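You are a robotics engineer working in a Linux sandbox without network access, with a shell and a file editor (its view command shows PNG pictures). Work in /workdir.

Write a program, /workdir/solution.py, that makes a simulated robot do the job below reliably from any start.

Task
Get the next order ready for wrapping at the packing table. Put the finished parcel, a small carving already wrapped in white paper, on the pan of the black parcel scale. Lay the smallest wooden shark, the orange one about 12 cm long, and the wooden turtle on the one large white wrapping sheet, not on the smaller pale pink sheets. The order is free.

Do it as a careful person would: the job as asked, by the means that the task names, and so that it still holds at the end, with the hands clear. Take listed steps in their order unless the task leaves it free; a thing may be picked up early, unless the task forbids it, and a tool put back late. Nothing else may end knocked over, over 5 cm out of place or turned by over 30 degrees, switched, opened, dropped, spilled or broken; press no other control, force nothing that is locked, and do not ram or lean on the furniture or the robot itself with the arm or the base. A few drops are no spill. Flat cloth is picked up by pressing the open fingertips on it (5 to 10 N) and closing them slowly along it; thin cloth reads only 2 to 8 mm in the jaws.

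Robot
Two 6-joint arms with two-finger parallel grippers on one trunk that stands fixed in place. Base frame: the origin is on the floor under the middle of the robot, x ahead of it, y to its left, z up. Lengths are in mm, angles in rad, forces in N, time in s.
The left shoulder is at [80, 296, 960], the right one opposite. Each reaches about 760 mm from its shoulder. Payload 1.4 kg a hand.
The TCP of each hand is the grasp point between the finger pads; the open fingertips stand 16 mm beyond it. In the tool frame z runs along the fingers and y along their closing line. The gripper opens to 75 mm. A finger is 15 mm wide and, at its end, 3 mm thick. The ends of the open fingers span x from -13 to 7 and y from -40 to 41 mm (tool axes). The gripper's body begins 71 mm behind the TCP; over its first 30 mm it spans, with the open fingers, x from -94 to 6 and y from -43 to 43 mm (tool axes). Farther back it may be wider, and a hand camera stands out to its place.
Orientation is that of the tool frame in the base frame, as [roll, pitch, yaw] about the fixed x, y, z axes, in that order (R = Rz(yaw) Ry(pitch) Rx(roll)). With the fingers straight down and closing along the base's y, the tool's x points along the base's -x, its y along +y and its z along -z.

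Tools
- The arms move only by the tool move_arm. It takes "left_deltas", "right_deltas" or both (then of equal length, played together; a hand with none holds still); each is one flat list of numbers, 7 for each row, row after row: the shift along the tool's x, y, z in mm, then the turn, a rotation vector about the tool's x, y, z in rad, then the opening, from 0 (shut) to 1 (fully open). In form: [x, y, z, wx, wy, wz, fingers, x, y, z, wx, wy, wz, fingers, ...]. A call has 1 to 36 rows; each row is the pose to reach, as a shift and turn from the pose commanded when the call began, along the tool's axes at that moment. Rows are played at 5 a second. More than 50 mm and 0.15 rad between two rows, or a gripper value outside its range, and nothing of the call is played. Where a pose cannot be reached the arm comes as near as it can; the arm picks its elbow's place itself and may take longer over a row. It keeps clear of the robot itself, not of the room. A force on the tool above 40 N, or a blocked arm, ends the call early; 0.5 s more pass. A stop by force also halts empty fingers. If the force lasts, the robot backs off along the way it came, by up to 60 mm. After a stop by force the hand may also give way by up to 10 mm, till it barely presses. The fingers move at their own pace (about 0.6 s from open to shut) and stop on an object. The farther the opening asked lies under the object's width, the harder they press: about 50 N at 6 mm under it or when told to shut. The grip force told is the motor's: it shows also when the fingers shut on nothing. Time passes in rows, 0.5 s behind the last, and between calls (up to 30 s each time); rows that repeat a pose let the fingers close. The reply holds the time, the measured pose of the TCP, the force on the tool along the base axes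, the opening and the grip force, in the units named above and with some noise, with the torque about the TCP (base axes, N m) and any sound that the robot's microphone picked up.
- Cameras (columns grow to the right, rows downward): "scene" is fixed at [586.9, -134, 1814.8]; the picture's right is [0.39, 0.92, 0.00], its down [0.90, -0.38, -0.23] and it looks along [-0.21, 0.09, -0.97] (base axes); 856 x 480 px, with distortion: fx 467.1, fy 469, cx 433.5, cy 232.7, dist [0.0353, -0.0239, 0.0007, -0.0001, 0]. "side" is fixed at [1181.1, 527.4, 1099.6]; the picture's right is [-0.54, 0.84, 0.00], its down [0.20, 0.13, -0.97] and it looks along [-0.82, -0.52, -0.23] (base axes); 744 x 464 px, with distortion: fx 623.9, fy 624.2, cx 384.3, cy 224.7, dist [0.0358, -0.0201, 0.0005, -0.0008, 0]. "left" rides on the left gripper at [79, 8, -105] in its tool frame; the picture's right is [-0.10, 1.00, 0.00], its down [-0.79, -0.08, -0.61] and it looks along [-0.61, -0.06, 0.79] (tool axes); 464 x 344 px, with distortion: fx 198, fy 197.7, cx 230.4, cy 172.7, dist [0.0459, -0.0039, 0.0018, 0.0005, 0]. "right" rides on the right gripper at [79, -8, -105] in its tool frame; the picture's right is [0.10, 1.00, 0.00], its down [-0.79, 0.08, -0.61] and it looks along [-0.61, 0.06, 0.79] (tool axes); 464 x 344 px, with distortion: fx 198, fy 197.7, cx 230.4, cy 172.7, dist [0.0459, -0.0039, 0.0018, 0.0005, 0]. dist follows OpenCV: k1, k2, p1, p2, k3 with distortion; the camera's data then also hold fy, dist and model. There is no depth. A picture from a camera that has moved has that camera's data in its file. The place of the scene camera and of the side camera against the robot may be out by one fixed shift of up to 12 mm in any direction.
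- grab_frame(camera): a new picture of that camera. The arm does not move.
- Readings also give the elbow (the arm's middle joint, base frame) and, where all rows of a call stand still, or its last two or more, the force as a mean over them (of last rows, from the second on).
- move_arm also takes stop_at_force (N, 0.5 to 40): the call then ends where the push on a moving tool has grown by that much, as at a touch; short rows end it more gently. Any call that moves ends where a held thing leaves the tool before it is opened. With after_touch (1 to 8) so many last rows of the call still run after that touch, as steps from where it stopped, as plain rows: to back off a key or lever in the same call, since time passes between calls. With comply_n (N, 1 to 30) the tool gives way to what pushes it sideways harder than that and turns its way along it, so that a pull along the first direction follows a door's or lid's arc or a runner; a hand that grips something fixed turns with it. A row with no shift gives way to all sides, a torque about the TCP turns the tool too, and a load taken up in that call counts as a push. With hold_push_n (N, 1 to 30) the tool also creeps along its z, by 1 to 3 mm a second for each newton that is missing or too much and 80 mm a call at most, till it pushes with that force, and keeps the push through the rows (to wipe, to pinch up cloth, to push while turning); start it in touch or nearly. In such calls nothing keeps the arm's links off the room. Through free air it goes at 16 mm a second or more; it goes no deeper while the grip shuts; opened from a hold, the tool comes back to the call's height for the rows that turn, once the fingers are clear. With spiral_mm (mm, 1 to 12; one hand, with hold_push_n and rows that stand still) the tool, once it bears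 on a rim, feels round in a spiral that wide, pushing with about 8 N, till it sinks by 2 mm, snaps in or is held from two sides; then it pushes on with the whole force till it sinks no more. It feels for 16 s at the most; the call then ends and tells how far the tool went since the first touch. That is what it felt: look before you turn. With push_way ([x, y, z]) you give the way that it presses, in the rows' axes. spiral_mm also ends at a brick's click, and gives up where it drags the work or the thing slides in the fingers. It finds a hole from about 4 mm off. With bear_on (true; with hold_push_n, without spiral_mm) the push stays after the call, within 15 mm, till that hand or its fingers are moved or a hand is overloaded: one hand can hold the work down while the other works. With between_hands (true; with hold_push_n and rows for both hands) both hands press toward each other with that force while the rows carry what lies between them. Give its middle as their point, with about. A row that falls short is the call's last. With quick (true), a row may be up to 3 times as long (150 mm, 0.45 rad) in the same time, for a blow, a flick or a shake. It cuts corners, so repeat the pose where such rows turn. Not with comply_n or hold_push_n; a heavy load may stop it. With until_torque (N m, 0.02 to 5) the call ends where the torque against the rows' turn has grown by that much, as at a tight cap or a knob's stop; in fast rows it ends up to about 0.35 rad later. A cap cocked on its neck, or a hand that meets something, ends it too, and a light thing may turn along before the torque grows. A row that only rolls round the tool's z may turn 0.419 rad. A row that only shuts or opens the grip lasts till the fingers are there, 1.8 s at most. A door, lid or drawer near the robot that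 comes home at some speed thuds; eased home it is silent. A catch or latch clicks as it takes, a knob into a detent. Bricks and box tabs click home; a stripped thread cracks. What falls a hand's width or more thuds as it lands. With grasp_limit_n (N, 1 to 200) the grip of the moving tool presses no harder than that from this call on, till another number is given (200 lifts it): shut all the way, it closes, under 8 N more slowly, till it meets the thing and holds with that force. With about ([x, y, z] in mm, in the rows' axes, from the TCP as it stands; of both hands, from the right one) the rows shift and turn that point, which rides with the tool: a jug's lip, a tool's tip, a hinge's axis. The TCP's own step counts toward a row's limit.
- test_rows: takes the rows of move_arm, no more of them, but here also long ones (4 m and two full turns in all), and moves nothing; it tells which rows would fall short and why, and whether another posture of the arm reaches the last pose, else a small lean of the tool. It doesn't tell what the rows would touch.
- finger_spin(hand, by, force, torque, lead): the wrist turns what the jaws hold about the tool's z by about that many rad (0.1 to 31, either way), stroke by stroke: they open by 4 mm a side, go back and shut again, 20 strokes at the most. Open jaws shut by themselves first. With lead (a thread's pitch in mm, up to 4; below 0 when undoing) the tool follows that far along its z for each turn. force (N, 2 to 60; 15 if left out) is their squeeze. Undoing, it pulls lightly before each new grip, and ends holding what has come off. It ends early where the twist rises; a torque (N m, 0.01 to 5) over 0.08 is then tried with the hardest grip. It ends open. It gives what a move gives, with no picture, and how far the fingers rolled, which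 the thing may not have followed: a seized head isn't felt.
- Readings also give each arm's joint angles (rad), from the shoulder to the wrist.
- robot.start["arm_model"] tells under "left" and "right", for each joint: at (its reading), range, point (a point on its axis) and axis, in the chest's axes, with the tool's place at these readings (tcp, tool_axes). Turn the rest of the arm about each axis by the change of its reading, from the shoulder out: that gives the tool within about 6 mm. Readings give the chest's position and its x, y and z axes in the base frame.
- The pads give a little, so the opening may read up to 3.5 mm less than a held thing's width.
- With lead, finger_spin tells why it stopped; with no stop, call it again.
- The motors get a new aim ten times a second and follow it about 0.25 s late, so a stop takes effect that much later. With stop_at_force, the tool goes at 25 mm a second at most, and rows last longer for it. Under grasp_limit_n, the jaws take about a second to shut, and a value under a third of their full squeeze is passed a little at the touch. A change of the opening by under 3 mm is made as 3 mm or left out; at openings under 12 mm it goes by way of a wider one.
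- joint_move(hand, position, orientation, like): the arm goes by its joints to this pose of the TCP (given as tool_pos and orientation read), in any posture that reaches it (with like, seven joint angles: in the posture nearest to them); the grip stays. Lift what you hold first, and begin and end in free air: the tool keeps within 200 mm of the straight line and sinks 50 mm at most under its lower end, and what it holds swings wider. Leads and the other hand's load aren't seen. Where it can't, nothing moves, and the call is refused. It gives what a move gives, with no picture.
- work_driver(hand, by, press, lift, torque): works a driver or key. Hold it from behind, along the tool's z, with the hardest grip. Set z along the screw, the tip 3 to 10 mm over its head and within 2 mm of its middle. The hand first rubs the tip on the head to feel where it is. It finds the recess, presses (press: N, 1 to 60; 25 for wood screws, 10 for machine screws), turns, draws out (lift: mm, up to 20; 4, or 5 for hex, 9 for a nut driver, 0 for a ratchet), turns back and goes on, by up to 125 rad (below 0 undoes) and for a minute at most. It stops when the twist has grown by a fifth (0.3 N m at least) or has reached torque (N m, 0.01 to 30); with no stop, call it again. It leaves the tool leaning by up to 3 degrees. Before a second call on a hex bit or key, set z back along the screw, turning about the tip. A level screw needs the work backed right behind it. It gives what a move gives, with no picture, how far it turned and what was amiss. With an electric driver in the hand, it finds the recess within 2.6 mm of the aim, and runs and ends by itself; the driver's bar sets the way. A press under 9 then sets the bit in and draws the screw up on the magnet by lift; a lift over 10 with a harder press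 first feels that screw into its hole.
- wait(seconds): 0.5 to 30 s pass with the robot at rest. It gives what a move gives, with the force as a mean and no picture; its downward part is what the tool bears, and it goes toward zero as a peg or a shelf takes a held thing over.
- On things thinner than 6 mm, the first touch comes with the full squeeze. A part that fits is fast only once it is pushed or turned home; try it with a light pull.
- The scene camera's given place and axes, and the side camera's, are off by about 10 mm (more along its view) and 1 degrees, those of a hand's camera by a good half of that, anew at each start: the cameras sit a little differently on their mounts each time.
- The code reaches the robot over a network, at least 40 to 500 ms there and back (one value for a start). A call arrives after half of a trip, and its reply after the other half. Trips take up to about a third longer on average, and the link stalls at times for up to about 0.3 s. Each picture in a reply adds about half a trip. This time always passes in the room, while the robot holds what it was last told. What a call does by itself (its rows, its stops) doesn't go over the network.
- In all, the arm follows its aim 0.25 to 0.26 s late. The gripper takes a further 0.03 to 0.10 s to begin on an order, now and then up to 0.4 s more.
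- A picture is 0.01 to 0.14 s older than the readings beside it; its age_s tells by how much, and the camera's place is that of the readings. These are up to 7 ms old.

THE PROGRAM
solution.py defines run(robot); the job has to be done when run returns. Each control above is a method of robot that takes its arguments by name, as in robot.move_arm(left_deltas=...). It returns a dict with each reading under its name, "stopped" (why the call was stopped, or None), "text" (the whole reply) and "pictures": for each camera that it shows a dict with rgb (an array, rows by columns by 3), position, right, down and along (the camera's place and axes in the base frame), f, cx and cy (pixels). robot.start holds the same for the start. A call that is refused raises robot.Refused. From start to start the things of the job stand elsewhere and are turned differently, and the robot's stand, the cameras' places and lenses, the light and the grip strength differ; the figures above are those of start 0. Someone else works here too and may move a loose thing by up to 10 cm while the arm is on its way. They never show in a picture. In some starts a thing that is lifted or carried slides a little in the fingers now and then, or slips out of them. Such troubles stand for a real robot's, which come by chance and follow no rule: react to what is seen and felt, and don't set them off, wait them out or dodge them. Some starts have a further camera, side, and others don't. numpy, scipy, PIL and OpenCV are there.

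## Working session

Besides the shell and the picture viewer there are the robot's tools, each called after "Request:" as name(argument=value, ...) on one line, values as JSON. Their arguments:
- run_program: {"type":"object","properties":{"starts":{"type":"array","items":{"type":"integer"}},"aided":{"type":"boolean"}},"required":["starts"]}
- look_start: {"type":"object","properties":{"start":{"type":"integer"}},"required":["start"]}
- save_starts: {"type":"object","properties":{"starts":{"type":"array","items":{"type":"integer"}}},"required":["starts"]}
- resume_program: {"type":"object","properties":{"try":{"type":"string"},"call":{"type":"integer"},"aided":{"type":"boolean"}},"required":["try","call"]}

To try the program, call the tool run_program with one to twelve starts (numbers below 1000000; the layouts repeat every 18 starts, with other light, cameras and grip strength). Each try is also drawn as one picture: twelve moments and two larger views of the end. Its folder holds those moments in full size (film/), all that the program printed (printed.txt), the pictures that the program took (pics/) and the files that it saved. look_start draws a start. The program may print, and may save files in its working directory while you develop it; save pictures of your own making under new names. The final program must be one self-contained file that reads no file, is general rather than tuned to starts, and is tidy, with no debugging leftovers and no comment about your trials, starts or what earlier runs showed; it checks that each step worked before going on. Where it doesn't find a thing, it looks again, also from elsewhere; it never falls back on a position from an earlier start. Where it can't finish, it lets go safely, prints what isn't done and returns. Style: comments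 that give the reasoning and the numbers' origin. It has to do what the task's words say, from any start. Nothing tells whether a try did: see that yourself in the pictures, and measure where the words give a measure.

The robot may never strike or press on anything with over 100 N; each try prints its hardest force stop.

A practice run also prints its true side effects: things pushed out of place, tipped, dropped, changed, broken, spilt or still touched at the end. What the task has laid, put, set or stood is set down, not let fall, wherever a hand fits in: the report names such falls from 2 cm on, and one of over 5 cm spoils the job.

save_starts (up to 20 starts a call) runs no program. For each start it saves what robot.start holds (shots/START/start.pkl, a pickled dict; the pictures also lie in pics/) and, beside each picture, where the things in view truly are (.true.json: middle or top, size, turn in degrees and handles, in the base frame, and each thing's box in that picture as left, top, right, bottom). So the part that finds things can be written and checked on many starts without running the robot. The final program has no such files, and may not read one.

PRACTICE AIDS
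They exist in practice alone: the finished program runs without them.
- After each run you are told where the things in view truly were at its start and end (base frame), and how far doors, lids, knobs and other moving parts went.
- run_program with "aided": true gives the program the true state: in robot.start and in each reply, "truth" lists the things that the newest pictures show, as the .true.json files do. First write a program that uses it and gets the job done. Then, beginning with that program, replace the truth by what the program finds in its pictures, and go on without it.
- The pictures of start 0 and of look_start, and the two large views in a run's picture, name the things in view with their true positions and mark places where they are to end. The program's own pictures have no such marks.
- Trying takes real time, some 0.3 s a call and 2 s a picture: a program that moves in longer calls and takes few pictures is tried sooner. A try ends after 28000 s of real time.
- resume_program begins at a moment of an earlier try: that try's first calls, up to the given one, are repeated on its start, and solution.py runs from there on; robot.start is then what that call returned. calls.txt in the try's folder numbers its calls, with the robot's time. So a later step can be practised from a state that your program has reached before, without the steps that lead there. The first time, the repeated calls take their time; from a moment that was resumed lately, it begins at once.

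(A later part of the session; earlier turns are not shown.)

```bash
cd /workdir; sed -n 860,1280p solution.py
```

```text
                self.play([self.reading.shifted((behind + 3) * UP)] * 2)
                return
        raise Setback("nothing was felt under the hand")

    def lift_off(self):
        """Swings the arm up by 2 degrees about its shoulder, of which friction swallows about two thirds.

        On a straight way up the shoulder would stick while the elbow draws the hand back over the table.
        """
        reach = self.reading.at - self.shoulder
        swing = turn(2 * DEG * unit(np.cross(reach, UP)))
        self.play([Pose(self.shoulder + swing @ reach, swing @ self.reading.axes)] * 2)

    def look(self):
        """A picture of the hand's camera, the hand itself marked as hiding the room."""
        view = View(self.robot.grab_frame(camera=self.side)["pictures"][self.side], close=True)
        view.clear[2 * len(view.clear) // 3:] = 0              # the gripper's body fills the lowest third
        if self.opening == 1 and self.width > 73:
            self.find_fingers(view)
        view.camera = self.pose @ (self.eye or self.reading.inverse() @ view.camera)
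        for part in FINGERS.parts:
            shut = np.sign(part[0, 1]) * (75 - self.width) / 2
            view.hide(self.pose.place(part[:, :3] - [0, shut, 0]), 3)
        return view

    def find_fingers(self, view):
        """The camera sits some mm off its given place; the open fingers in its picture tell how."""
        points, normals = outline(FINGERS, self.reading, view, 5)
        seen = sample(view.clear, view.project(self.reading.place(points)) + [0, 15]) > 0.99
        shifts = np.array(list(product(np.arange(-20, 21, 2.0), repeat=3)))
        pixels = view.project(self.reading.place(points[seen] + shifts[:, None]))
        steps = view.cues(FINGERS, pixels - 2 * normals[seen]) - view.cues(FINGERS, pixels + 2 * normals[seen])
        guess = self.reading @ Pose(shifts[np.tanh(steps[0]).mean(axis=1).argmax()], np.eye(3))
        fit = refine(FINGERS, guess, view, self.reading, [10, 10, 10, 0.008, 0.008, 0.008])
        if fit.share > self.eye_share:
            self.eye, self.eye_share = fit.pose.inverse() @ view.camera, fit.share

    def sight(self, thing, expected, tracking=False):
        """Where the hand's camera shows a thing near the expected pose, or None.

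        Things lie level, so a tilt that is seen is the hand's, and is noted as that.
        """
        view = self.look()
        if tracking:
            fits = [fit for fit in find(thing, view, expected.at, 15, TRACK_DOUBT, expected.yaw)
                    if np.linalg.norm(fit.pose.at - expected.at) < 15]
        else:                     # the scene camera is out by up to 5 cm, and someone may have moved it by 10 more
            fits = (find(thing, view, expected.at, 50, AIM_DOUBT, expected.yaw)
                    or find(thing, view, expected.at, 150, HAND_DOUBT))
        if not fits:
            return None
        seen = max(fits).pose
        tilt = turn(np.cross(UP, seen.axes[:, 2]))
        self.slant = self.slant @ tilt
        level = Pose(self.reading.at + (seen.at - self.reading.at) @ tilt, tilt.T @ seen.axes)
        return Pose(level.at, turn(level.yaw * UP))


# ---------------------------------------------------------------- planning
#
# Each choice is the cheapest of many candidates.  A cost of 1 is a small
# drawback; what cannot be done costs IMPOSSIBLE.

IMPOSSIBLE = 1e4
HOVER = 95.0                      # over the grip: high enough to clear the heap and see 10 cm all round
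CARRY = 29.0                      # low, so that a slip does no harm, yet clear if it slides 2 cm in the fingers


def short_of(values, wanted, least):
    """The cost of having less room than wanted: 9 at the least that will do."""
    return (3 * np.maximum(wanted - values, 0) / (wanted - least)) ** 2 + IMPOSSIBLE * (values < least)


def fingertips(opening):
    """The ends of the fingers as balls in the tool's frame."""
    half = 37.5 * opening + 2
    corners = (-5, half, 14), (5, half, 14), (-20, half + 6, -11), (4, half + 6, -11)
    return np.array([[x, side * y, z, 3] for x, y, z in corners for side in (1, -1)], float)


def hardship(arm, table, stances, balls, but):
    """The cost of stances near the arm's limits, or that bring the hand or these balls near something."""
    cost = short_of(arm.slack(stances), 50, 6)
    if table is not None:
        balls = np.r_[HAND, balls]
        points = carried(stances, balls[:, :3])
        cost += short_of(table.gaps(points, balls[:, 3], but), 30, -6)
        cost += short_of((points[..., 2] - balls[:, 3])[..., :len(HAND)].min(axis=-1) - table.level, 35, 10)
    return cost


def grip_stances(thing, along, twist, lean, roll):
    """Stances in the thing's frame: the fingers' axis through its waist, the lower tip just off the table."""
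    tips = np.maximum(thing.tip_height, 2 + 37.5 * thing.opening * np.abs(np.sin(roll)))
    z = tips + 16 * np.cos(lean) + 6.5 * np.abs(np.sin(lean))
    stances = np.stack(np.broadcast_arrays(along, 0, 12, twist, lean, roll), axis=-1).astype(float)
    return drawn_back(stances, (z - 12)[..., None])


def on_thing(grips, at, yaw):
    """Stances given in the frame of a thing that lies there, in the base frame."""
    x, y, cos, sin = grips[..., 0], grips[..., 1], np.cos(yaw), np.sin(yaw)
    return np.stack(np.broadcast_arrays(
        at[..., 0] + x * cos - y * sin, at[..., 1] + x * sin + y * cos, at[..., 2] + grips[..., 2],
        yaw + grips[..., 3], grips[..., 4], grips[..., 5]), axis=-1)


def resting_places(table, thing):
    """Places and yaws where the thing would be as the task wants it, with a cost for each."""
    yaws = np.arange(0, 360, 15) * DEG
    if thing is PARCEL:
        scale = table.where(SCALE)
        # Square to the pan it leaves the most room all round.
        return np.tile(scale.place(PAN), (len(yaws), 1)), scale.yaw + yaws, np.sin(2 * yaws) ** 2
    spots = level_grid(XS, YS, TABLE_Z)[::5, ::5][table.sheet[::5, ::5] > thing.radius] + table.shift
    at, yaws = np.repeat(spots, len(yaws), axis=0), np.tile(yaws, len(spots))
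    corners = on_thing(np.c_[thing.footprint, 0 * thing.footprint], at[:, None], yaws[:, None])[..., :3]
    cost = short_of(table.read(table.sheet, corners).min(axis=1), 60, 12)
    cost += short_of(table.gaps(corners, 0, [thing]), 50, 10)
    for other in (SHARK, TURTLE):
        if other is not thing and other in table.poses and not table.in_place(other):
            away = np.linalg.norm(at - table.where(other).at, axis=1)
            cost += (away.max(initial=0) - away) / 60                   # leave the near side to the one still to come
    keep = cost < IMPOSSIBLE
    return at[keep], yaws[keep], cost[keep]


def choose_place(arm, table, thing, grip, places):
    """The cost and the stance of the best set-down from this grip."""
    at, yaws, cost = places
    # A thing gripped with some roll settles square between the jaws or rocks level on release.
    stances = arm.unwound(on_thing(grip * [1, 1, 1, 1, 1, 0], at, yaws))
    near = arm.slack(stances) > 0
    if not near.any():
        return IMPOSSIBLE, None
    stances, tips = stances[near], fingertips(thing.opening)
    # The scale is what the parcel is set on, not something to keep off.
    but = (thing, SCALE) if thing is PARCEL else (thing,)
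    cost = cost[near] + hardship(arm, table, stances, tips, but)
    cost += hardship(arm, table, raised(stances, CARRY), tips, but) / 3
    return cost.min(), stances[cost.argmin()]


def choose_grip(arm, table, thing):
    """The cost of the best way to take the thing and set it down, and the grip in the thing's frame."""
    pose = table.where(thing)
    along, flip, twist, lean, roll = np.array(list(product(
        thing.grip_at, (0, 180), (0, -7, 7, -14, 14), range(-15, 46, 5), (0, -5, 5, -10, 10, -16, 16, -24, 24)))).T
    grips = grip_stances(thing, along, (flip + twist) * DEG, lean * DEG, roll * DEG)
    stances = arm.unwound(on_thing(grips, pose.at, pose.yaw))
    tips = fingertips(thing.opening)
    cost = ((along - thing.grip_at[0]) / 12) ** 2 + (twist / 5) ** 2 + (lean / 22) ** 2 + (roll / 4) ** 2
    cost += np.abs(stances[:, 3] - arm.stance[3]) / 2          # no needless turn
    under = SCALE if table.floor_at(pose.at) > TABLE_Z else None
    cost += hardship(arm, table, stances, tips, (thing, under))
    for lifted in (raised(stances, CARRY), drawn_back(stances, HOVER)):
        cost += hardship(arm, table, lifted, tips, (thing, under)) / 3
    places = resting_places(table, thing)
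    best_cost, best, tried = IMPOSSIBLE / 3, None, set()
    for number in np.argsort(cost):
        if cost[number] >= best_cost:
            break
        if lean[number] not in tried:                          # where it can be set down depends on the lean
            tried.add(lean[number])
            total = cost[number] + choose_place(arm, table, thing, grips[number], places)[0]
            if total < best_cost:
                best_cost, best = total, grips[number]
    return best_cost, best


def choose_way(arm, table, start, goal, balls, but=(), over_table=False):
    """The cost and the corner of the best way of two straight legs."""
    start, goal = arm.unwound(start), arm.unwound(goal)
    steps = np.arange(-200, 201, 25)
    rises = [0] if over_table else [0, abs(goal[2] - start[2]) / 2]      # an empty hand may keep to the higher level
    dx, dy, turned, high = np.array(list(product(steps, steps, (0.5, 0, 1), rises))).T
    corners = np.c_[(start + goal)[:3] / 2 + np.c_[dx, dy, high], start[3:] + turned[:, None] * (goal - start)[3:]]
    ways = np.concatenate([np.linspace(start, corners, 10)[1:], np.linspace(corners, goal, 10)[1:-1]])
    length = np.linalg.norm((corners - start)[:, :3], axis=1) + np.linalg.norm((goal - corners)[:, :3], axis=1)
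    cost = hardship(arm, table, ways, balls, but)
    if over_table:                # what slips must not land on the floor
        cost += short_of(table.read(table.top, ways), 70, -15)
    cost = (1 + cost.mean(axis=0)) * (length + 50) / 100 + np.abs(turned - 0.5) / 5 + np.hypot(dx, dy) / 1000
    return cost.min(), corners[cost.argmin()]


# ---------------------------------------------------------------- the job

SQUEEZE = 22                      # N: ample for some 100 g, and gentle on paper and fins
TRIES = 10                        # for each thing, since it may slip several times in a row
# Hand, x, y and lean in degrees: from these the hands' cameras together cover the table
# within reach, each showing what the fingers hide from another.
LOOKOUTS = (("left", 320, 440, 10), ("left", 440, 400, 10), ("left", 360, 120, 10),
            ("right", 340, -260, 10), ("right", 440, -190, 20), ("right", 560, -270, 30),
            ("left", 520, 160, 20), ("left", 520, 440, 20))


class Job:
    def __init__(self, robot):
        self.robot = robot
        self.arms = {side: Arm(robot, side) for side in PARKED}
        self.table = None
        self.anchored = False     # whether the scene camera's error has been measured
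        self.doubted = set()      # things for which the scene camera may have mistaken something else

    def travel(self, arm, goal):
        """Takes an empty hand to a stance in free air."""
        if arm.slack(goal) < -10:
            raise Setback("it is out of reach")
        if np.linalg.norm((goal - arm.stance)[:3]) > 40:
            arm.move(choose_way(arm, self.table, arm.stance, goal, fingertips(1))[1])
        arm.move(goal)

    def park(self, but=None):
        for side, arm in self.arms.items():
            arm.slant = np.eye(3)
            if side != but and np.linalg.norm((PARKED[side] - arm.stance)[:3]) > 25:
                self.travel(arm, PARKED[side])

    def survey(self):
        """Draws the table anew, and sends the hands to look for what the scene camera doesn't show."""
        self.park()
        view = View(self.robot.grab_frame(camera="scene")["pictures"]["scene"])
        self.table = table = Table(view, SCENE_DOUBT, self.table)
        sought = self.doubted | {SCALE, *ORDER}.difference(table.poses)
        for side, x, y, lean in LOOKOUTS:
            if not sought and table.sheet is not None:
                break
            self.park(but=side)
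            self.travel(self.arms[side], np.array([x, y, TABLE_Z + 220, 0, lean * DEG, 0]))
            view = self.arms[side].look()
            view.camera = view.camera.shifted(-table.shift)
            closer = Table(view, HAND_DOUBT, table)
            for thing in closer.poses:
                if thing in sought:
                    table.enter(thing, closer.where(thing))
                    table.draw_heap([thing], 50)       # the two cameras differ by up to that much
                    sought.remove(thing)
            if table.sheet is None:
                table.sheet = closer.sheet
        self.park()

    def check_scale(self):
        """Finds the scale with the hand's camera.  That also tells the scene camera's error."""
        if SCALE not in self.table.poses:
            raise Setback("the scale is not to be seen")
        arm, expected = self.arms["right"], self.table.where(SCALE)
        if not self.anchored:     # the fingers show best against the pale cloth and sheet, away from the carton
            self.travel(arm, np.array([370, -140, TABLE_Z + 215, 30 * DEG, 0, 0]))
            arm.look()
        # From here the whole scale is in view, and the gripper's body is above the carton.
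        self.travel(arm, np.r_[expected.at + [-25, 20, 215], 0, 0, 0])
        seen = arm.sight(SCALE, expected)
        if seen is None:
            del self.table.poses[SCALE]            # so it is looked for everywhere again
            raise Setback("the hand's camera doesn't show the scale")
        if abs(wrap(seen.yaw - expected.yaw)) < 15 * DEG:      # else the two cameras haven't seen the same
            self.table.shift = self.table.shift + (seen.at - expected.at) * [1, 1, 0]
            self.anchored = True
        self.table.enter(SCALE, seen)

    def aim(self, thing):
        """Brings the better placed hand over the thing, and returns that arm and its grip."""
        table = self.table
        plans = [(*choose_grip(arm, table, thing), arm) for arm in self.arms.values()]
        _, grip, arm = min(plans, key=lambda plan: plan[0])
        for number in range(4):
            if grip is None:
                raise Setback("no grip can be reached")
            expected, slant = table.where(thing), arm.slant
            for height in (HOVER, HOVER + 70):     # from higher up the hand's shade falls elsewhere
                self.travel(arm, drawn_back(on_thing(grip, expected.at, expected.yaw), height))
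                seen = arm.sight(thing, expected)
                if seen:
                    break
            else:
                raise Setback("the hand's camera doesn't show it")
            off, turned = seen.at - expected.at, abs(wrap(seen.yaw - expected.yaw))
            tilted = np.linalg.norm(turn_of(slant.T @ arm.slant))
            if number == 0 and thing is not PARCEL and np.linalg.norm(off[:2]) < 30:
                table.shift = table.shift + off * [1, 1, 0]    # far from the scale, the camera's error differs a bit
            table.enter(thing, seen)
            # Two looks have to agree, since one may catch a fold for an edge.  The joints'
            # play alone can make them differ by 15 mm and 4 degrees, so the bounds widen.
            room = number + 1
            if number > 0 and np.linalg.norm(off) < 6 * room and tilted < 2 * DEG * room and turned < 6 * DEG:
                return arm, grip
            grip = choose_grip(arm, table, thing)[1]
        raise Setback("it doesn't lie still")

    def take(self, arm, thing, grip):
        """Comes down round the thing, looking again on the way, and shuts the fingers."""
        pose = self.table.where(thing)
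        arm.opening = thing.opening
        arm.settle(drawn_back(on_thing(grip, pose.at, pose.yaw), thing.height + 8), (6, 6, 5))
        pose = arm.sight(thing, pose, tracking=True)
        if pose is None:
            raise Setback("it is no longer where it was")
        height_only = (np.inf, np.inf, thing.leeway[2])        # so low, a shift would drag the fingertips
        for _ in range(3):
            goal = on_thing(grip, pose.at, pose.yaw)
            arm.move(raised(goal, 6), pace=10)
            # A hand left far too high is held by friction or rests on the thing; only a look tells which.
            low = arm.reading.at[2] < goal[2] + 20
            if low:
                arm.trim(goal, height_only)
            seen = arm.sight(thing, pose, tracking=True)
            # Once the fingers are round the parcel they hide much of it; the grip's width will tell.
            if seen is None and not (low and thing is PARCEL):
                raise Setback("it is no longer where it was")
            pose = seen or pose
            if not low and abs(pose.local(arm.reading.at)[1] - grip[1]) > thing.leeway[1]:
                raise Setback("a finger came down on it")
            goal = on_thing(grip, pose.at, pose.yaw)
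            arm.trim(goal, height_only)                        # too high, the jaws ride up a round back
            miss = pose.local(arm.reading.at) - grip[:3]
            if (np.abs(miss) < np.add(thing.leeway, (0, 0, 3))).all():
                break
            arm.move(raised(arm.stance, 15), pace=10)
            arm.settle(drawn_back(goal, 15), (4, 4, 5))
        else:
            raise Setback("the fingers don't come round it")
        arm.set_fingers(0, rows=6, grasp_limit_n=SQUEEZE)
        if abs(arm.width - thing.width) > 9:
            raise Setback(f"the grip is {arm.width:.0f} mm wide, not about {thing.width:.0f}")
        arm.held = thing
        self.table.enter(thing, pose)
        return grip + [miss[0], 0, miss[2], 0, 0, 0]           # the jaws centre it, but only sideways

    def carry(self, arm, thing, grip):
        """Takes the held thing to its place, low over the table and round what stands there."""
        table = self.table
        _, goal = choose_place(arm, table, thing, grip, resting_places(table, thing))
        if goal is None:
            raise Setback("its place cannot be reached")
        start = arm.stance
        balls = np.r_[fingertips(thing.width / 75), np.c_[pose_of(grip).local(thing.footprint), np.zeros(16)]]
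        ways = []
        low, but = (CARRY + PAN[2], (thing, SCALE)) if thing is PARCEL else (CARRY, (thing,))
        for height, cost in ((low, 0), (low + HEAP_HEIGHT, 300)):      # over the top only where there is no way round
            above, over = (raised(end, TABLE_Z + height - table.floor_at(end[:3])) for end in (start, goal))
            way_cost, corner = choose_way(arm, table, above, over, balls, but, over_table=True)
            ways.append((cost + way_cost, above, corner, over))
        _, above, corner, over = min(ways, key=lambda way: way[0])
        arm.settle(above, (20, 20, 6), pace=10)
        for stance in (corner, over):
            arm.move(stance, pace=18, leg=75)
        arm.trim(over, (5, 5, 8))
        return goal[2]

    def let_go(self, arm, expected=TABLE_Z + 25):
        """Sets down what the hand holds, and draws it back clear of the table."""
        if arm.held:
            arm.touch_down(expected)
            arm.held = None
        if arm.opening == 0 and arm.width > 8:
            # A tip that rests on the sheet drags it along, so the fingers open wide only once they are off it.
            arm.set_fingers(min(1.0, (arm.width + 8) / 75))
            arm.lift_off()
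            arm.opening = min(1.0, (arm.width + 16) / 75)
        height = TABLE_Z + HOVER + 20 - arm.reading.at[2]
        if height > 10:
            arm.move(raised(arm.stance, height), pace=15, leg=60)       # straight up, or the tips drag the sheet
        if arm.opening < 1:
            arm.set_fingers(1.0, rows=1)

    def put_in_place(self, thing):
        if thing is PARCEL or not self.anchored and SCALE in self.table.poses:
            self.check_scale()
        if thing not in self.table.poses:
            raise Setback("it is not to be seen")
        if thing is not PARCEL and self.table.sheet is None:
            raise Setback("the white sheet is not to be seen")
        try:
            arm, grip = self.aim(thing)
        except Setback:
            self.doubted ^= {thing}                # any camera can be mistaken, so the two kinds take turns
            raise
        self.doubted.discard(thing)
        grip = self.take(arm, thing, grip)
        self.let_go(arm, self.carry(arm, thing, grip))

    def recover(self):
        """Empties both hands and lifts them, whatever has gone wrong."""
        for arm in self.arms.values():
            for _ in range(3):
                try:
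                    self.let_go(arm)
                    break
                except Setback as setback:
                    print(f"{arm.side} hand: {setback}")


def run(robot):
    job = Job(robot)
    tries = dict.fromkeys(ORDER, 0)
    waiting, fallen = list(ORDER), set()
    for _ in range(TRIES * len(ORDER) + 1):
        thing = None
        try:
            job.survey()
            waiting = [thing for thing in ORDER if not job.table.in_place(thing)]
            # What has fallen is laid down anew, even if it fell into its place.
            to_do = [thing for thing in ORDER if (thing in waiting or thing in fallen) and tries[thing] < TRIES]
            if not to_do:
                break
            thing = min(to_do, key=tries.get)
            tries[thing] += 1
            fallen.discard(thing)
            job.put_in_place(thing)
        except Setback as setback:
            print(f"{thing.name if thing else 'looking round'}: {setback}")
            if isinstance(setback, Slip):
                fallen.add(thing)
            job.recover()
    if waiting:
        print("Not done:", ", ".join(f"the {thing.name} is not in its place" for thing in waiting))
    else:
        print("Done: the parcel is on the scale, the shark and the turtle are on the white sheet.")
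```

Request:
run_program(starts=[509,510,511,512,513,514,515,516,517])

```text
start 509: the program ran to its end; ended at 275 s after 156 calls; force stops 0; side effects: none; picture: runs/032_start509/film.png
truly, at the start (base frame, mm): carving wrapped in paper middle [662.0, -203.0, 766.0], turned -32.0 degrees; parcel scale pan top [447.0, -250.0, 767.0], turned -90.0 degrees; wooden orange shark carving middle [412.0, 379.0, 768.0], turned -110.0 degrees; white wrapping sheet middle [565.0, 99.0, 750.0], its own corners [[414.0, 298.0, 750.0], [448.0, -124.0, 750.0], [685.0, -107.0, 750.0], [717.0, 320.0, 751.0]], 100% lying open; wooden turtle carving middle [410.0, 525.0, 762.0], turned -90.0 degrees; parcel scale tare button middle [343.0, -305.0, 764.0], slid to -0.0 (shut 0.0, open 2.0); parcel scale middle [430.0, -250.0, 757.0], turned -90.0 degrees; large sealed carton middle [656.0, -547.0, 885.0], turned -86.0 degrees
truly, at the end (base frame, mm): carving wrapped in paper middle [451.0, -249.0, 783.0], turned 0.0 degrees; parcel scale pan top [447.0, -250.0, 767.0], turned -90.0 degrees; wooden orange shark carving middle [530.0, -20.0, 768.0], turned 136.0 degrees; white wrapping sheet middle [562.0, 95.0, 750.0], its own corners [[407.0, 291.0, 750.0], [449.0, -130.0, 750.0], [685.0, -109.0, 750.0], [709.0, 319.0, 751.0]], 100% lying open; wooden turtle carving middle [513.0, 129.0, 762.0], turned 68.0 degrees; parcel scale tare button middle [343.0, -305.0, 764.0], slid to -0.0 (shut 0.0, open 2.0); parcel scale middle [430.0, -250.0, 757.0], turned -90.0 degrees; large sealed carton middle [656.0, -547.0, 885.0], turned -86.0 degrees
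truly, parts that move: parcel scale tare button slides from 0 (shut) to 2 (open) mm: -0 at the start, -0 to -0 on the way, -0 at the end; tall table carton front long flap turns from 0 (shut) to 110 (open) degrees: -0 at the start, -0 to -0 on the way, -0 at the end; tall table carton second short flap turns from 0 (shut) to 110 (open) degrees: -0 at the start, -0 to -0 on the way, -0 at the end; tall table carton first short flap turns from 0 (shut) to 110 (open) degrees: -0 at the start, -0 to -0 on the way, -0 at the end; flat table carton front long flap turns from 0 (shut) to 110 (open) degrees: -0 at the start, -0 to -0 on the way, -0 at the end; tall table carton back long flap turns from 0 (shut) to 110 (open) degrees: -0 at the start, -0 to -0 on the way, -0 at the end; flat table carton second short flap turns from 0 (shut) to 110 (open) degrees: -0 at the start, -0 to -0 on the way, -0 at the end
turtle: it is no longer where it was
Done: the parcel is on the scale, the shark and the turtle are on the white sheet.

start 510: the program ran to its end; ended at 230 s after 144 calls; force stops 0; side effects: none; picture: runs/032_start510/film.png
truly, at the start (base frame, mm): carving wrapped in paper middle [591.0, -298.0, 766.0], turned 176.0 degrees; parcel scale pan top [397.0, -300.0, 767.0], turned -90.0 degrees; wooden orange shark carving middle [416.0, 316.0, 768.0], turned -177.0 degrees; white wrapping sheet middle [515.0, 49.0, 750.0], its own corners [[364.0, 248.0, 750.0], [398.0, -174.0, 750.0], [635.0, -157.0, 750.0], [667.0, 270.0, 751.0]], 100% lying open; wooden turtle carving middle [380.0, 442.0, 762.0], turned -6.0 degrees; parcel scale tare button middle [293.0, -355.0, 764.0], slid to -0.0 (shut 0.0, open 2.0); parcel scale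 middle [380.0, -300.0, 757.0], turned -90.0 degrees; wooden pale shark carving middle [602.0, 352.0, 781.0], turned 18.0 degrees; wooden humpback whale carving middle [616.0, 329.0, 769.0], turned 19.0 degrees; large sealed carton middle [606.0, -597.0, 885.0], turned -86.0 degrees; wooden dark shark carving middle [625.0, 387.0, 764.0], turned 7.0 degrees
truly, at the end (base frame, mm): carving wrapped in paper middle [397.0, -296.0, 782.0], turned -179.0 degrees; parcel scale pan top [397.0, -300.0, 767.0], turned -90.0 degrees; wooden orange shark carving middle [468.0, -87.0, 768.0], turned 151.0 degrees; white wrapping sheet middle [515.0, 44.0, 750.0], its own corners [[365.0, 244.0, 750.0], [396.0, -178.0, 750.0], [633.0, -163.0, 750.0], [668.0, 264.0, 751.0]], 100% lying open; wooden turtle carving middle [462.0, 53.0, 762.0], turned 74.0 degrees; parcel scale tare button middle [293.0, -355.0, 764.0], slid to -0.0 (shut 0.0, open 2.0); parcel scale middle [380.0, -300.0, 757.0], turned -90.0 degrees; large sealed carton middle [606.0, -597.0, 885.0], turned -86.0 degrees
truly, parts that move: parcel scale tare button slides from 0 (shut) to 2 (open) mm: -0 at the start, -0 to -0 on the way, -0 at the end; tall table carton front long flap turns from 0 (shut) to 110 (open) degrees: -0 at the start, -0 to -0 on the way, -0 at the end; tall table carton second short flap turns from 0 (shut) to 110 (open) degrees: -0 at the start, -0 to -0 on the way, -0 at the end; tall table carton first short flap turns from 0 (shut) to 110 (open) degrees: -0 at the start, -0 to -0 on the way, -0 at the end; tall table carton back long flap turns from 0 (shut) to 110 (open) degrees: -0 at the start, -0 to -0 on the way, -0 at the end; flat table carton second short flap turns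 from 0 (shut) to 110 (open) degrees: -0 at the start, -0 to -0 on the way, -0 at the end; flat table carton front long flap turns from 0 (shut) to 110 (open) degrees: -0 at the start, -0 to -0 on the way, -0 at the end
Done: the parcel is on the scale, the shark and the turtle are on the white sheet.

start 511: the program ran to its end; ended at 253 s after 153 calls; force stops 0; side effects: none; picture: runs/032_start511/film.png
truly, at the start (base frame, mm): carving wrapped in paper middle [620.0, -237.0, 766.0], turned 130.0 degrees; parcel scale pan top [447.0, -300.0, 767.0], turned -90.0 degrees; wooden orange shark carving middle [434.0, 315.0, 768.0], turned -151.0 degrees; white wrapping sheet middle [565.0, 49.0, 750.0], its own corners [[414.0, 248.0, 750.0], [448.0, -174.0, 750.0], [685.0, -157.0, 750.0], [717.0, 270.0, 751.0]], 100% lying open; wooden turtle carving middle [557.0, 518.0, 762.0], turned 42.0 degrees; parcel scale tare button middle [343.0, -355.0, 764.0], slid to -0.0 (shut 0.0, open 2.0); parcel scale middle [430.0, -300.0, 757.0], turned -90.0 degrees; wooden pale shark carving middle [652.0, 352.0, 781.0], turned 18.0 degrees; wooden humpback whale carving middle [666.0, 329.0, 769.0], turned 19.0 degrees; large sealed carton middle [656.0, -597.0, 885.0], turned -86.0 degrees; wooden dark shark carving middle [675.0, 387.0, 764.0], turned 7.0 degrees
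truly, at the end (base frame, mm): carving wrapped in paper middle [449.0, -301.0, 783.0], turned 179.0 degrees; parcel scale pan top [447.0, -300.0, 767.0], turned -90.0 degrees; wooden orange shark carving middle [503.0, -33.0, 768.0], turned 140.0 degrees; white wrapping sheet middle [565.0, 44.0, 750.0], its own corners [[414.0, 243.0, 750.0], [448.0, -179.0, 750.0], [685.0, -162.0, 750.0], [717.0, 265.0, 751.0]], 100% lying open; wooden turtle carving middle [522.0, 130.0, 762.0], turned 2.0 degrees; parcel scale tare button middle [343.0, -355.0, 764.0], slid to -0.0 (shut 0.0, open 2.0); parcel scale middle [430.0, -300.0, 757.0], turned -90.0 degrees
truly, parts that move: parcel scale tare button slides from 0 (shut) to 2 (open) mm: -0 at the start, -0 to -0 on the way, -0 at the end; tall table carton front long flap turns from 0 (shut) to 110 (open) degrees: -0 at the start, -0 to -0 on the way, -0 at the end; tall table carton first short flap turns from 0 (shut) to 110 (open) degrees: -0 at the start, -0 to -0 on the way, -0 at the end; flat table carton front long flap turns from 0 (shut) to 110 (open) degrees: -0 at the start, -0 to -0 on the way, -0 at the end; flat table carton second short flap turns from 0 (shut) to 110 (open) degrees: -0 at the start, -0 to -0 on the way, -0 at the end; tall table carton back long flap turns from 0 (shut) to 110 (open) degrees: -0 at the start, -0 to -0 on the way, -0 at the end
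turtle: it is no longer where it was
Done: the parcel is on the scale, the shark and the turtle are on the white sheet.

start 512: the program ran to its end; ended at 253 s after 155 calls; force stops 0; side effects: none; picture: runs/032_start512/film.png
truly, at the start (base frame, mm): carving wrapped in paper middle [705.0, -290.0, 766.0], turned -29.0 degrees; parcel scale pan top [447.0, -300.0, 767.0], turned -90.0 degrees; wooden orange shark carving middle [438.0, 333.0, 768.0], turned 62.0 degrees; white wrapping sheet middle [565.0, 49.0, 750.0], its own corners [[414.0, 248.0, 750.0], [448.0, -174.0, 750.0], [685.0, -157.0, 750.0], [717.0, 270.0, 751.0]], 100% lying open; wooden turtle carving middle [446.0, 502.0, 762.0], turned 80.0 degrees; parcel scale tare button middle [343.0, -355.0, 764.0], slid to -0.0 (shut 0.0, open 2.0); parcel scale middle [430.0, -300.0, 757.0], turned -90.0 degrees; wooden pale shark carving middle [652.0, 352.0, 781.0], turned 18.0 degrees; wooden humpback whale carving middle [666.0, 329.0, 769.0], turned 19.0 degrees; wooden dark shark carving middle [675.0, 387.0, 764.0], turned 7.0 degrees; large sealed carton middle [656.0, -597.0, 885.0], turned -86.0 degrees
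truly, at the end (base frame, mm): carving wrapped in paper middle [451.0, -299.0, 783.0], turned 1.0 degrees; parcel scale pan top [447.0, -300.0, 767.0], turned -90.0 degrees; wooden orange shark carving middle [523.0, 12.0, 768.0], turned -44.0 degrees; white wrapping sheet middle [569.0, 50.0, 750.0], its own corners [[418.0, 250.0, 750.0], [451.0, -173.0, 750.0], [688.0, -157.0, 750.0], [722.0, 271.0, 751.0]], 100% lying open; wooden turtle carving middle [507.0, 139.0, 762.0], turned 76.0 degrees; parcel scale tare button middle [343.0, -355.0, 764.0], slid to -0.0 (shut 0.0, open 2.0); parcel scale middle [430.0, -300.0, 757.0], turned -90.0 degrees
truly, parts that move: parcel scale tare button slides from 0 (shut) to 2 (open) mm: -0 at the start, -0 to -0 on the way, -0 at the end; tall table carton front long flap turns from 0 (shut) to 110 (open) degrees: -0 at the start, -0 to -0 on the way, -0 at the end; tall table carton first short flap turns from 0 (shut) to 110 (open) degrees: -0 at the start, -0 to -0 on the way, -0 at the end; tall table carton back long flap turns from 0 (shut) to 110 (open) degrees: -0 at the start, -0 to -0 on the way, -0 at the end; flat table carton front long flap turns from 0 (shut) to 110 (open) degrees: -0 at the start, -0 to -0 on the way, -0 at the end; flat table carton back long flap turns from 0 (shut) to 110 (open) degrees: -0 at the start, -0 to -0 on the way, -0 at the end
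turtle: it slipped out of the fingers
Done: the parcel is on the scale, the shark and the turtle are on the white sheet.

start 513: the program ran to its end; ended at 196 s after 137 calls; force stops 0; side effects: none; picture: runs/032_start513/film.png
truly, at the start (base frame, mm): carving wrapped in paper middle [622.0, -343.0, 766.0], turned -42.0 degrees; parcel scale pan top [447.0, -300.0, 767.0], turned -90.0 degrees; wooden orange shark carving middle [451.0, 410.0, 768.0], turned 132.0 degrees; white wrapping sheet middle [565.0, 49.0, 750.0], its own corners [[414.0, 248.0, 750.0], [448.0, -174.0, 750.0], [685.0, -157.0, 750.0], [717.0, 270.0, 751.0]], 100% lying open; wooden turtle carving middle [589.0, 513.0, 762.0], turned 166.0 degrees; parcel scale tare button middle [343.0, -355.0, 764.0], slid to -0.0 (shut 0.0, open 2.0); parcel scale middle [430.0, -300.0, 757.0], turned -90.0 degrees; wooden pale shark carving middle [652.0, 352.0, 781.0], turned 18.0 degrees; wooden humpback whale carving middle [666.0, 329.0, 769.0], turned 19.0 degrees; wooden dark shark carving middle [675.0, 387.0, 764.0], turned 7.0 degrees; large sealed carton middle [656.0, -597.0, 885.0], turned -86.0 degrees
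truly, at the end (base frame, mm): carving wrapped in paper middle [453.0, -296.0, 783.0], turned -1.0 degrees; parcel scale pan top [447.0, -300.0, 767.0], turned -90.0 degrees; wooden orange shark carving middle [507.0, 76.0, 768.0], turned 78.0 degrees; white wrapping sheet middle [565.0, 49.0, 750.0], its own corners [[414.0, 247.0, 750.0], [448.0, -175.0, 750.0], [685.0, -158.0, 750.0], [717.0, 270.0, 751.0]], 100% lying open; wooden turtle carving middle [633.0, 161.0, 762.0], turned 169.0 degrees; parcel scale tare button middle [343.0, -355.0, 764.0], slid to -0.0 (shut 0.0, open 2.0); parcel scale middle [430.0, -300.0, 757.0], turned -90.0 degrees
truly, parts that move: parcel scale tare button slides from 0 (shut) to 2 (open) mm: -0 at the start, -0 to -0 on the way, -0 at the end; tall table carton front long flap turns from 0 (shut) to 110 (open) degrees: -0 at the start, -0 to -0 on the way, -0 at the end; tall table carton second short flap turns from 0 (shut) to 110 (open) degrees: -0 at the start, -0 to -0 on the way, -0 at the end; tall table carton first short flap turns from 0 (shut) to 110 (open) degrees: -0 at the start, -0 to -0 on the way, -0 at the end; tall table carton back long flap turns from 0 (shut) to 110 (open) degrees: -0 at the start, -0 to -0 on the way, -0 at the end; flat table carton second short flap turns from 0 (shut) to 110 (open) degrees: -0 at the start, -0 to -0 on the way, -0 at the end; flat table carton front long flap turns from 0 (shut) to 110 (open) degrees: -0 at the start, -0 to -0 on the way, -0 at the end
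Done: the parcel is on the scale, the shark and the turtle are on the white sheet.

start 514: the program ran to its end; ended at 191 s after 137 calls; force stops 0; side effects: none; picture: runs/032_start514/film.png
truly, at the start (base frame, mm): carving wrapped in paper middle [579.0, -326.0, 766.0], turned -88.0 degrees; parcel scale pan top [397.0, -300.0, 767.0], turned -90.0 degrees; wooden orange shark carving middle [388.0, 372.0, 768.0], turned 10.0 degrees; white wrapping sheet middle [515.0, 49.0, 750.0], its own corners [[364.0, 248.0, 750.0], [398.0, -174.0, 750.0], [635.0, -157.0, 750.0], [667.0, 270.0, 751.0]], 100% lying open; wooden turtle carving middle [395.0, 468.0, 762.0], turned -80.0 degrees; parcel scale tare button middle [293.0, -355.0, 764.0], slid to -0.0 (shut 0.0, open 2.0); parcel scale middle [380.0, -300.0, 757.0], turned -90.0 degrees; wooden pale shark carving middle [602.0, 352.0, 781.0], turned 18.0 degrees; wooden humpback whale carving middle [616.0, 329.0, 769.0], turned 19.0 degrees; large sealed carton middle [606.0, -597.0, 885.0], turned -86.0 degrees; wooden dark shark carving middle [625.0, 387.0, 764.0], turned 7.0 degrees
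truly, at the end (base frame, mm): carving wrapped in paper middle [400.0, -301.0, 783.0], turned 180.0 degrees; parcel scale pan top [397.0, -300.0, 767.0], turned -90.0 degrees; wooden orange shark carving middle [471.0, 26.0, 768.0], turned 79.0 degrees; white wrapping sheet middle [515.0, 49.0, 750.0], its own corners [[364.0, 248.0, 750.0], [398.0, -174.0, 750.0], [635.0, -157.0, 750.0], [667.0, 270.0, 751.0]], 100% lying open; wooden turtle carving middle [527.0, 167.0, 762.0], turned 63.0 degrees; parcel scale tare button middle [293.0, -355.0, 764.0], slid to -0.0 (shut 0.0, open 2.0); parcel scale middle [380.0, -300.0, 757.0], turned -90.0 degrees; large sealed carton middle [606.0, -597.0, 885.0], turned -86.0 degrees
truly, parts that move: parcel scale tare button slides from 0 (shut) to 2 (open) mm: -0 at the start, -0 to -0 on the way, -0 at the end; tall table carton front long flap turns from 0 (shut) to 110 (open) degrees: -0 at the start, -0 to -0 on the way, -0 at the end; tall table carton second short flap turns from 0 (shut) to 110 (open) degrees: -0 at the start, -0 to -0 on the way, -0 at the end; tall table carton first short flap turns from 0 (shut) to 110 (open) degrees: -0 at the start, -0 to -0 on the way, -0 at the end; tall table carton back long flap turns from 0 (shut) to 110 (open) degrees: -0 at the start, -0 to -0 on the way, -0 at the end; flat table carton second short flap turns from 0 (shut) to 110 (open) degrees: -0 at the start, -0 to -0 on the way, -0 at the end; flat table carton front long flap turns from 0 (shut) to 110 (open) degrees: -0 at the start, -0 to -0 on the way, -0 at the end
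Done: the parcel is on the scale, the shark and the turtle are on the white sheet.

start 515: the program ran to its end; ended at 215 s after 140 calls; force stops 0; side effects: none; picture: runs/032_start515/film.png
truly, at the start (base frame, mm): carving wrapped in paper middle [642.0, -313.0, 766.0], turned 148.0 degrees; parcel scale pan top [447.0, -300.0, 767.0], turned -90.0 degrees; wooden orange shark carving middle [409.0, 375.0, 768.0], turned 119.0 degrees; white wrapping sheet middle [565.0, 49.0, 750.0], its own corners [[414.0, 248.0, 750.0], [448.0, -174.0, 750.0], [685.0, -157.0, 750.0], [717.0, 270.0, 751.0]], 100% lying open; wooden turtle carving middle [493.0, 524.0, 762.0], turned -104.0 degrees; parcel scale tare button middle [343.0, -355.0, 764.0], slid to -0.0 (shut 0.0, open 2.0); parcel scale middle [430.0, -300.0, 757.0], turned -90.0 degrees; wooden humpback whale carving middle [666.0, 329.0, 769.0], turned 19.0 degrees; wooden pale shark carving middle [652.0, 352.0, 781.0], turned 18.0 degrees; large sealed carton middle [656.0, -597.0, 885.0], turned -86.0 degrees; wooden dark shark carving middle [675.0, 387.0, 764.0], turned 7.0 degrees
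truly, at the end (base frame, mm): carving wrapped in paper middle [447.0, -301.0, 782.0], turned -180.0 degrees; parcel scale pan top [447.0, -300.0, 767.0], turned -90.0 degrees; wooden orange shark carving middle [493.0, 62.0, 768.0], turned 75.0 degrees; white wrapping sheet middle [567.0, 52.0, 750.0], its own corners [[418.0, 252.0, 750.0], [448.0, -170.0, 750.0], [685.0, -155.0, 750.0], [721.0, 272.0, 751.0]], 100% lying open; wooden turtle carving middle [590.0, 155.0, 762.0], turned 166.0 degrees; parcel scale tare button middle [343.0, -355.0, 764.0], slid to -0.0 (shut 0.0, open 2.0); parcel scale middle [430.0, -300.0, 757.0], turned -90.0 degrees
truly, parts that move: parcel scale tare button slides from 0 (shut) to 2 (open) mm: -0 at the start, -0 to -0 on the way, -0 at the end; tall table carton front long flap turns from 0 (shut) to 110 (open) degrees: -0 at the start, -0 to -0 on the way, -0 at the end; tall table carton second short flap turns from 0 (shut) to 110 (open) degrees: -0 at the start, -0 to -0 on the way, -0 at the end; tall table carton first short flap turns from 0 (shut) to 110 (open) degrees: -0 at the start, -0 to -0 on the way, -0 at the end; tall table carton back long flap turns from 0 (shut) to 110 (open) degrees: -0 at the start, -0 to -0 on the way, -0 at the end; flat table carton front long flap turns from 0 (shut) to 110 (open) degrees: -0 at the start, -0 to -0 on the way, -0 at the end
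Done: the parcel is on the scale, the shark and the turtle are on the white sheet.

start 516: the program ran to its end; ended at 193 s after 137 calls; force stops 0; side effects: none; picture: runs/032_start516/film.png
truly, at the start (base frame, mm): carving wrapped in paper middle [577.0, -217.0, 766.0], turned 162.0 degrees; parcel scale pan top [397.0, -300.0, 767.0], turned -90.0 degrees; wooden orange shark carving middle [379.0, 341.0, 768.0], turned 21.0 degrees; white wrapping sheet middle [515.0, 49.0, 750.0], its own corners [[364.0, 248.0, 750.0], [398.0, -174.0, 750.0], [635.0, -157.0, 750.0], [667.0, 270.0, 751.0]], 100% lying open; wooden turtle carving middle [348.0, 461.0, 762.0], turned -4.0 degrees; parcel scale tare button middle [293.0, -355.0, 764.0], slid to -0.0 (shut 0.0, open 2.0); parcel scale middle [380.0, -300.0, 757.0], turned -90.0 degrees; wooden pale shark carving middle [602.0, 352.0, 781.0], turned 18.0 degrees; wooden humpback whale carving middle [616.0, 329.0, 769.0], turned 19.0 degrees; large sealed carton middle [606.0, -597.0, 885.0], turned -86.0 degrees; wooden dark shark carving middle [625.0, 387.0, 764.0], turned 7.0 degrees
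truly, at the end (base frame, mm): carving wrapped in paper middle [396.0, -299.0, 782.0], turned 180.0 degrees; parcel scale pan top [397.0, -300.0, 767.0], turned -90.0 degrees; wooden orange shark carving middle [471.0, -34.0, 768.0], turned -56.0 degrees; white wrapping sheet middle [518.0, 50.0, 750.0], its own corners [[367.0, 249.0, 750.0], [401.0, -173.0, 750.0], [638.0, -156.0, 750.0], [670.0, 271.0, 751.0]], 100% lying open; wooden turtle carving middle [470.0, 99.0, 762.0], turned 14.0 degrees; parcel scale tare button middle [293.0, -355.0, 764.0], slid to -0.0 (shut 0.0, open 2.0); parcel scale middle [380.0, -300.0, 757.0], turned -90.0 degrees; large sealed carton middle [606.0, -597.0, 885.0], turned -86.0 degrees
truly, parts that move: parcel scale tare button slides from 0 (shut) to 2 (open) mm: -0 at the start, -0 to -0 on the way, -0 at the end; tall table carton front long flap turns from 0 (shut) to 110 (open) degrees: -0 at the start, -0 to -0 on the way, -0 at the end; tall table carton second short flap turns from 0 (shut) to 110 (open) degrees: -0 at the start, -0 to -0 on the way, -0 at the end; tall table carton first short flap turns from 0 (shut) to 110 (open) degrees: -0 at the start, -0 to -0 on the way, -0 at the end; flat table carton front long flap turns from 0 (shut) to 110 (open) degrees: -0 at the start, -0 to -0 on the way, -0 at the end; tall table carton back long flap turns from 0 (shut) to 110 (open) degrees: -0 at the start, -0 to -0 on the way, -0 at the end; flat table carton second short flap turns from 0 (shut) to 110 (open) degrees: -0 at the start, -0 to -0 on the way, -0 at the end; deep floor carton second short flap turns from 0 (shut) to 112 (open) degrees: 112 at the start, 112 to 112 on the way, 112 at the end
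Done: the parcel is on the scale, the shark and the turtle are on the white sheet.

start 517: the program ran to its end; ended at 249 s after 167 calls; force stops 0; side effects: none; picture: runs/032_start517/film.png
truly, at the start (base frame, mm): carving wrapped in paper middle [641.0, -248.0, 766.0], turned -51.0 degrees; parcel scale pan top [447.0, -300.0, 767.0], turned -90.0 degrees; wooden orange shark carving middle [456.0, 342.0, 768.0], turned -24.0 degrees; white wrapping sheet middle [565.0, 49.0, 750.0], its own corners [[414.0, 248.0, 750.0], [448.0, -174.0, 750.0], [685.0, -157.0, 750.0], [717.0, 270.0, 751.0]], 100% lying open; wooden turtle carving middle [471.0, 529.0, 762.0], turned -71.0 degrees; parcel scale tare button middle [343.0, -355.0, 764.0], slid to -0.0 (shut 0.0, open 2.0); parcel scale middle [430.0, -300.0, 757.0], turned -90.0 degrees; wooden pale shark carving middle [652.0, 352.0, 781.0], turned 18.0 degrees; large sealed carton middle [656.0, -597.0, 885.0], turned -86.0 degrees; wooden humpback whale carving middle [666.0, 329.0, 769.0], turned 19.0 degrees; wooden dark shark carving middle [675.0, 387.0, 764.0], turned 7.0 degrees
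truly, at the end (base frame, mm): carving wrapped in paper middle [444.0, -297.0, 782.0], turned 0.0 degrees; parcel scale pan top [447.0, -300.0, 767.0], turned -90.0 degrees; wooden orange shark carving middle [514.0, -1.0, 768.0], turned -76.0 degrees; white wrapping sheet middle [565.0, 48.0, 750.0], its own corners [[414.0, 247.0, 750.0], [449.0, -175.0, 750.0], [686.0, -158.0, 750.0], [717.0, 270.0, 751.0]], 100% lying open; wooden turtle carving middle [515.0, 160.0, 762.0], turned 57.0 degrees; parcel scale tare button middle [343.0, -355.0, 764.0], slid to -0.0 (shut 0.0, open 2.0); parcel scale middle [430.0, -300.0, 757.0], turned -90.0 degrees
truly, parts that move: parcel scale tare button slides from 0 (shut) to 2 (open) mm: -0 at the start, -0 to -0 on the way, -0 at the end; tall table carton front long flap turns from 0 (shut) to 110 (open) degrees: -0 at the start, -0 to -0 on the way, -0 at the end; tall table carton second short flap turns from 0 (shut) to 110 (open) degrees: -0 at the start, -0 to -0 on the way, -0 at the end; tall table carton first short flap turns from 0 (shut) to 110 (open) degrees: -0 at the start, -0 to -0 on the way, -0 at the end; flat table carton front long flap turns from 0 (shut) to 110 (open) degrees: -0 at the start, -0 to -0 on the way, -0 at the end; flat table carton second short flap turns from 0 (shut) to 110 (open) degrees: -0 at the start, -0 to -0 on the way, -0 at the end; tall table carton back long flap turns from 0 (shut) to 110 (open) degrees: -0 at the start, -0 to -0 on the way, -0 at the end
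turtle: it is no longer where it was
Done: the parcel is on the scale, the shark and the turtle are on the white sheet.
```

```bash
cd /workdir; ls runs/032_start509 runs/032_start509/pics; cat > /tmp/m.py <<'E'
import numpy as np, cv2
S0=[[364,248],[398,-174],[635,-157],[667,270]]
R={
500:((396,-303,782),(397,-300),(459,-6,79),(470,138,33),[[364,248],[398,-174],[635,-157],[667,270]],(0,0)),
501:((399,-298,783),(397,-300),(473,-10,-108),(463,147,71),[[364,247],[398,-175],[635,-157],[667,270]],(0,0)),
502:((403,-298,783),(397,-300),(464,3,78),(456,144,-57),S0,(0,0)),
503:((447,-296,782),(447,-300),(497,54,78),(562,173,-14),[[421,251],[441,-172],[679,-163],[725,263]],(50,0)),
504:((441,-294,782),(447,-300),(518,81,-136),(528,-30,148),[[415,246],[450,-176],[687,-159],[718,269]],(50,0)),
505:((396,-296,782),(397,-300),(467,0,82),(461,158,4),S0,(0,0)),
506:((393,-296,782),(397,-300),(473,-1,77),(456,136,103),S0,(0,0)),
507:((451,-295,783),(447,-300),(510,-22,132),(520,122,87),[[414,248],[448,-174],[685,-157],[717,270]],(50,0)),
508:((398,-297,782),(397,-300),(468,-3,-102),(473,150,0),S0,(0,0)),
509:((451,-249,783),(447,-250),(530,-20,136),(513,129,68),[[407,291],[449,-130],[685,-109],[709,319]],(50,50)),
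510:((397,-296,782),(397,-300),(468,-87,151),(462,53,74),[[365,244],[396,-178],[633,-163],[668,264]],(0,0)),
511:((449,-301,783),(447,-300),(503,-33,140),(522,130,2),[[414,243],[448,-179],[685,-162],[717,265]],(50,0)),
512:((451,-299,783),(447,-300),(523,12,-44),(507,139,76),[[418,250],[451,-173],[688,-157],[722,271]],(50,0)),
513:((453,-296,783),(447,-300),(507,76,78),(633,161,169),[[414,247],[448,-175],[685,-158],[717,270]],(50,0)),
514:((400,-301,783),(397,-300),(471,26,79),(527,167,63),S0,(0,0)),
515:((447,-301,782),(447,-300),(493,62,75),(590,155,166),[[418,252],[448,-170],[685,-155],[721,272]],(50,0)),
516:((396,-299,782),(397,-300),(471,-34,-56),(470,99,14),[[367,249],[401,-173],[638,-156],[670,271]],(0,0)),
517:((444,-297,782),(447,-300),(514,-1,-76),(515,160,57),[[414,247],[449,-175],[686,-158],[717,270]],(50,0)),
}
def margin(p,half,poly):
    a=np.radians(p[2]);Rm=np.array([[np.cos(a),-np.sin(a)],[np.sin(a),np.cos(a)]])
    return min(cv2.pointPolygonTest(np.float32(poly),tuple(map(float,np.array(p[:2])+Rm@(np.array(half)*s))),True) for s in ((1,1),(1,-1),(-1,1),(-1,-1)))
for k,(p,pan,s,t,sh,off) in R.items():
    print(k,'parcel off %.0f'%np.hypot(p[0]-pan[0],p[1]-pan[1]),'shark margin %.0f'%margin(s,(60,28),sh),'turtle margin %.0f'%margin(t,(45,45),sh),'sheet corner max %.0f'%np.linalg.norm(np.array(sh)-np.array(S0)-off,axis=1).max())
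E
python /tmp/m.py; cmp solution.py dev/final_v4.py && echo same
```

```text
runs/032_start509:
calls.txt
film
film.png
pics
printed.txt
solution.py

runs/032_start509/pics:
000_left.json
000_left.png
000_right.json
000_right.png
000_scene.json
000_scene.png
000_side.json
000_side.png
006_scene.json
006_scene.png
010_right.json
010_right.png
014_right.json
014_right.png
018_right.json
018_right.png
020_right.json
020_right.png
024_right.json
024_right.png
028_right.json
028_right.png
065_scene.json
065_scene.png
069_left.json
069_left.png
073_left.json
073_left.png
077_left.json
077_left.png
084_left.json
084_left.png
124_scene.json
124_scene.png
128_left.json
128_left.png
130_left.json
130_left.png
133_left.json
133_left.png
140_scene.json
140_scene.png
143_left.json
143_left.png
146_left.json
146_left.png
149_left.json
149_left.png
152_left.json
152_left.png
188_scene.json
188_scene.png
500 parcel off 3 shark margin 31 turtle margin 36 sheet corner max 0
501 parcel off 3 shark margin 39 turtle margin 31 sheet corner max 1
502 parcel off 6 shark margin 36 turtle margin 22 sheet corner max 0
503 parcel off 4 shark margin 24 turtle margin 28 sheet corner max 11
504 parcel off 8 shark margin 25 turtle margin 27 sheet corner max 3
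505 parcel off 4 shark margin 42 turtle margin 44 sheet corner max 0
506 parcel off 6 shark margin 44 turtle margin 32 sheet corner max 0
507 parcel off 6 shark margin 15 turtle margin 45 sheet corner max 0
508 parcel off 3 shark margin 40 turtle margin 52 sheet corner max 0
509 parcel off 4 shark margin 31 turtle margin 29 sheet corner max 10
510 parcel off 4 shark margin 13 turtle margin 25 sheet corner max 6
511 parcel off 2 shark margin 4 turtle margin 52 sheet corner max 5
512 parcel off 4 shark margin 25 turtle margin 23 sheet corner max 5
513 parcel off 7 shark margin 35 turtle margin 26 sheet corner max 1
514 parcel off 3 shark margin 46 turtle margin 31 sheet corner max 0
515 parcel off 1 shark margin 15 turtle margin 52 sheet corner max 6
516 parcel off 1 shark margin 27 turtle margin 39 sheet corner max 3
517 parcel off 4 shark margin 42 turtle margin 30 sheet corner max 1
same
```

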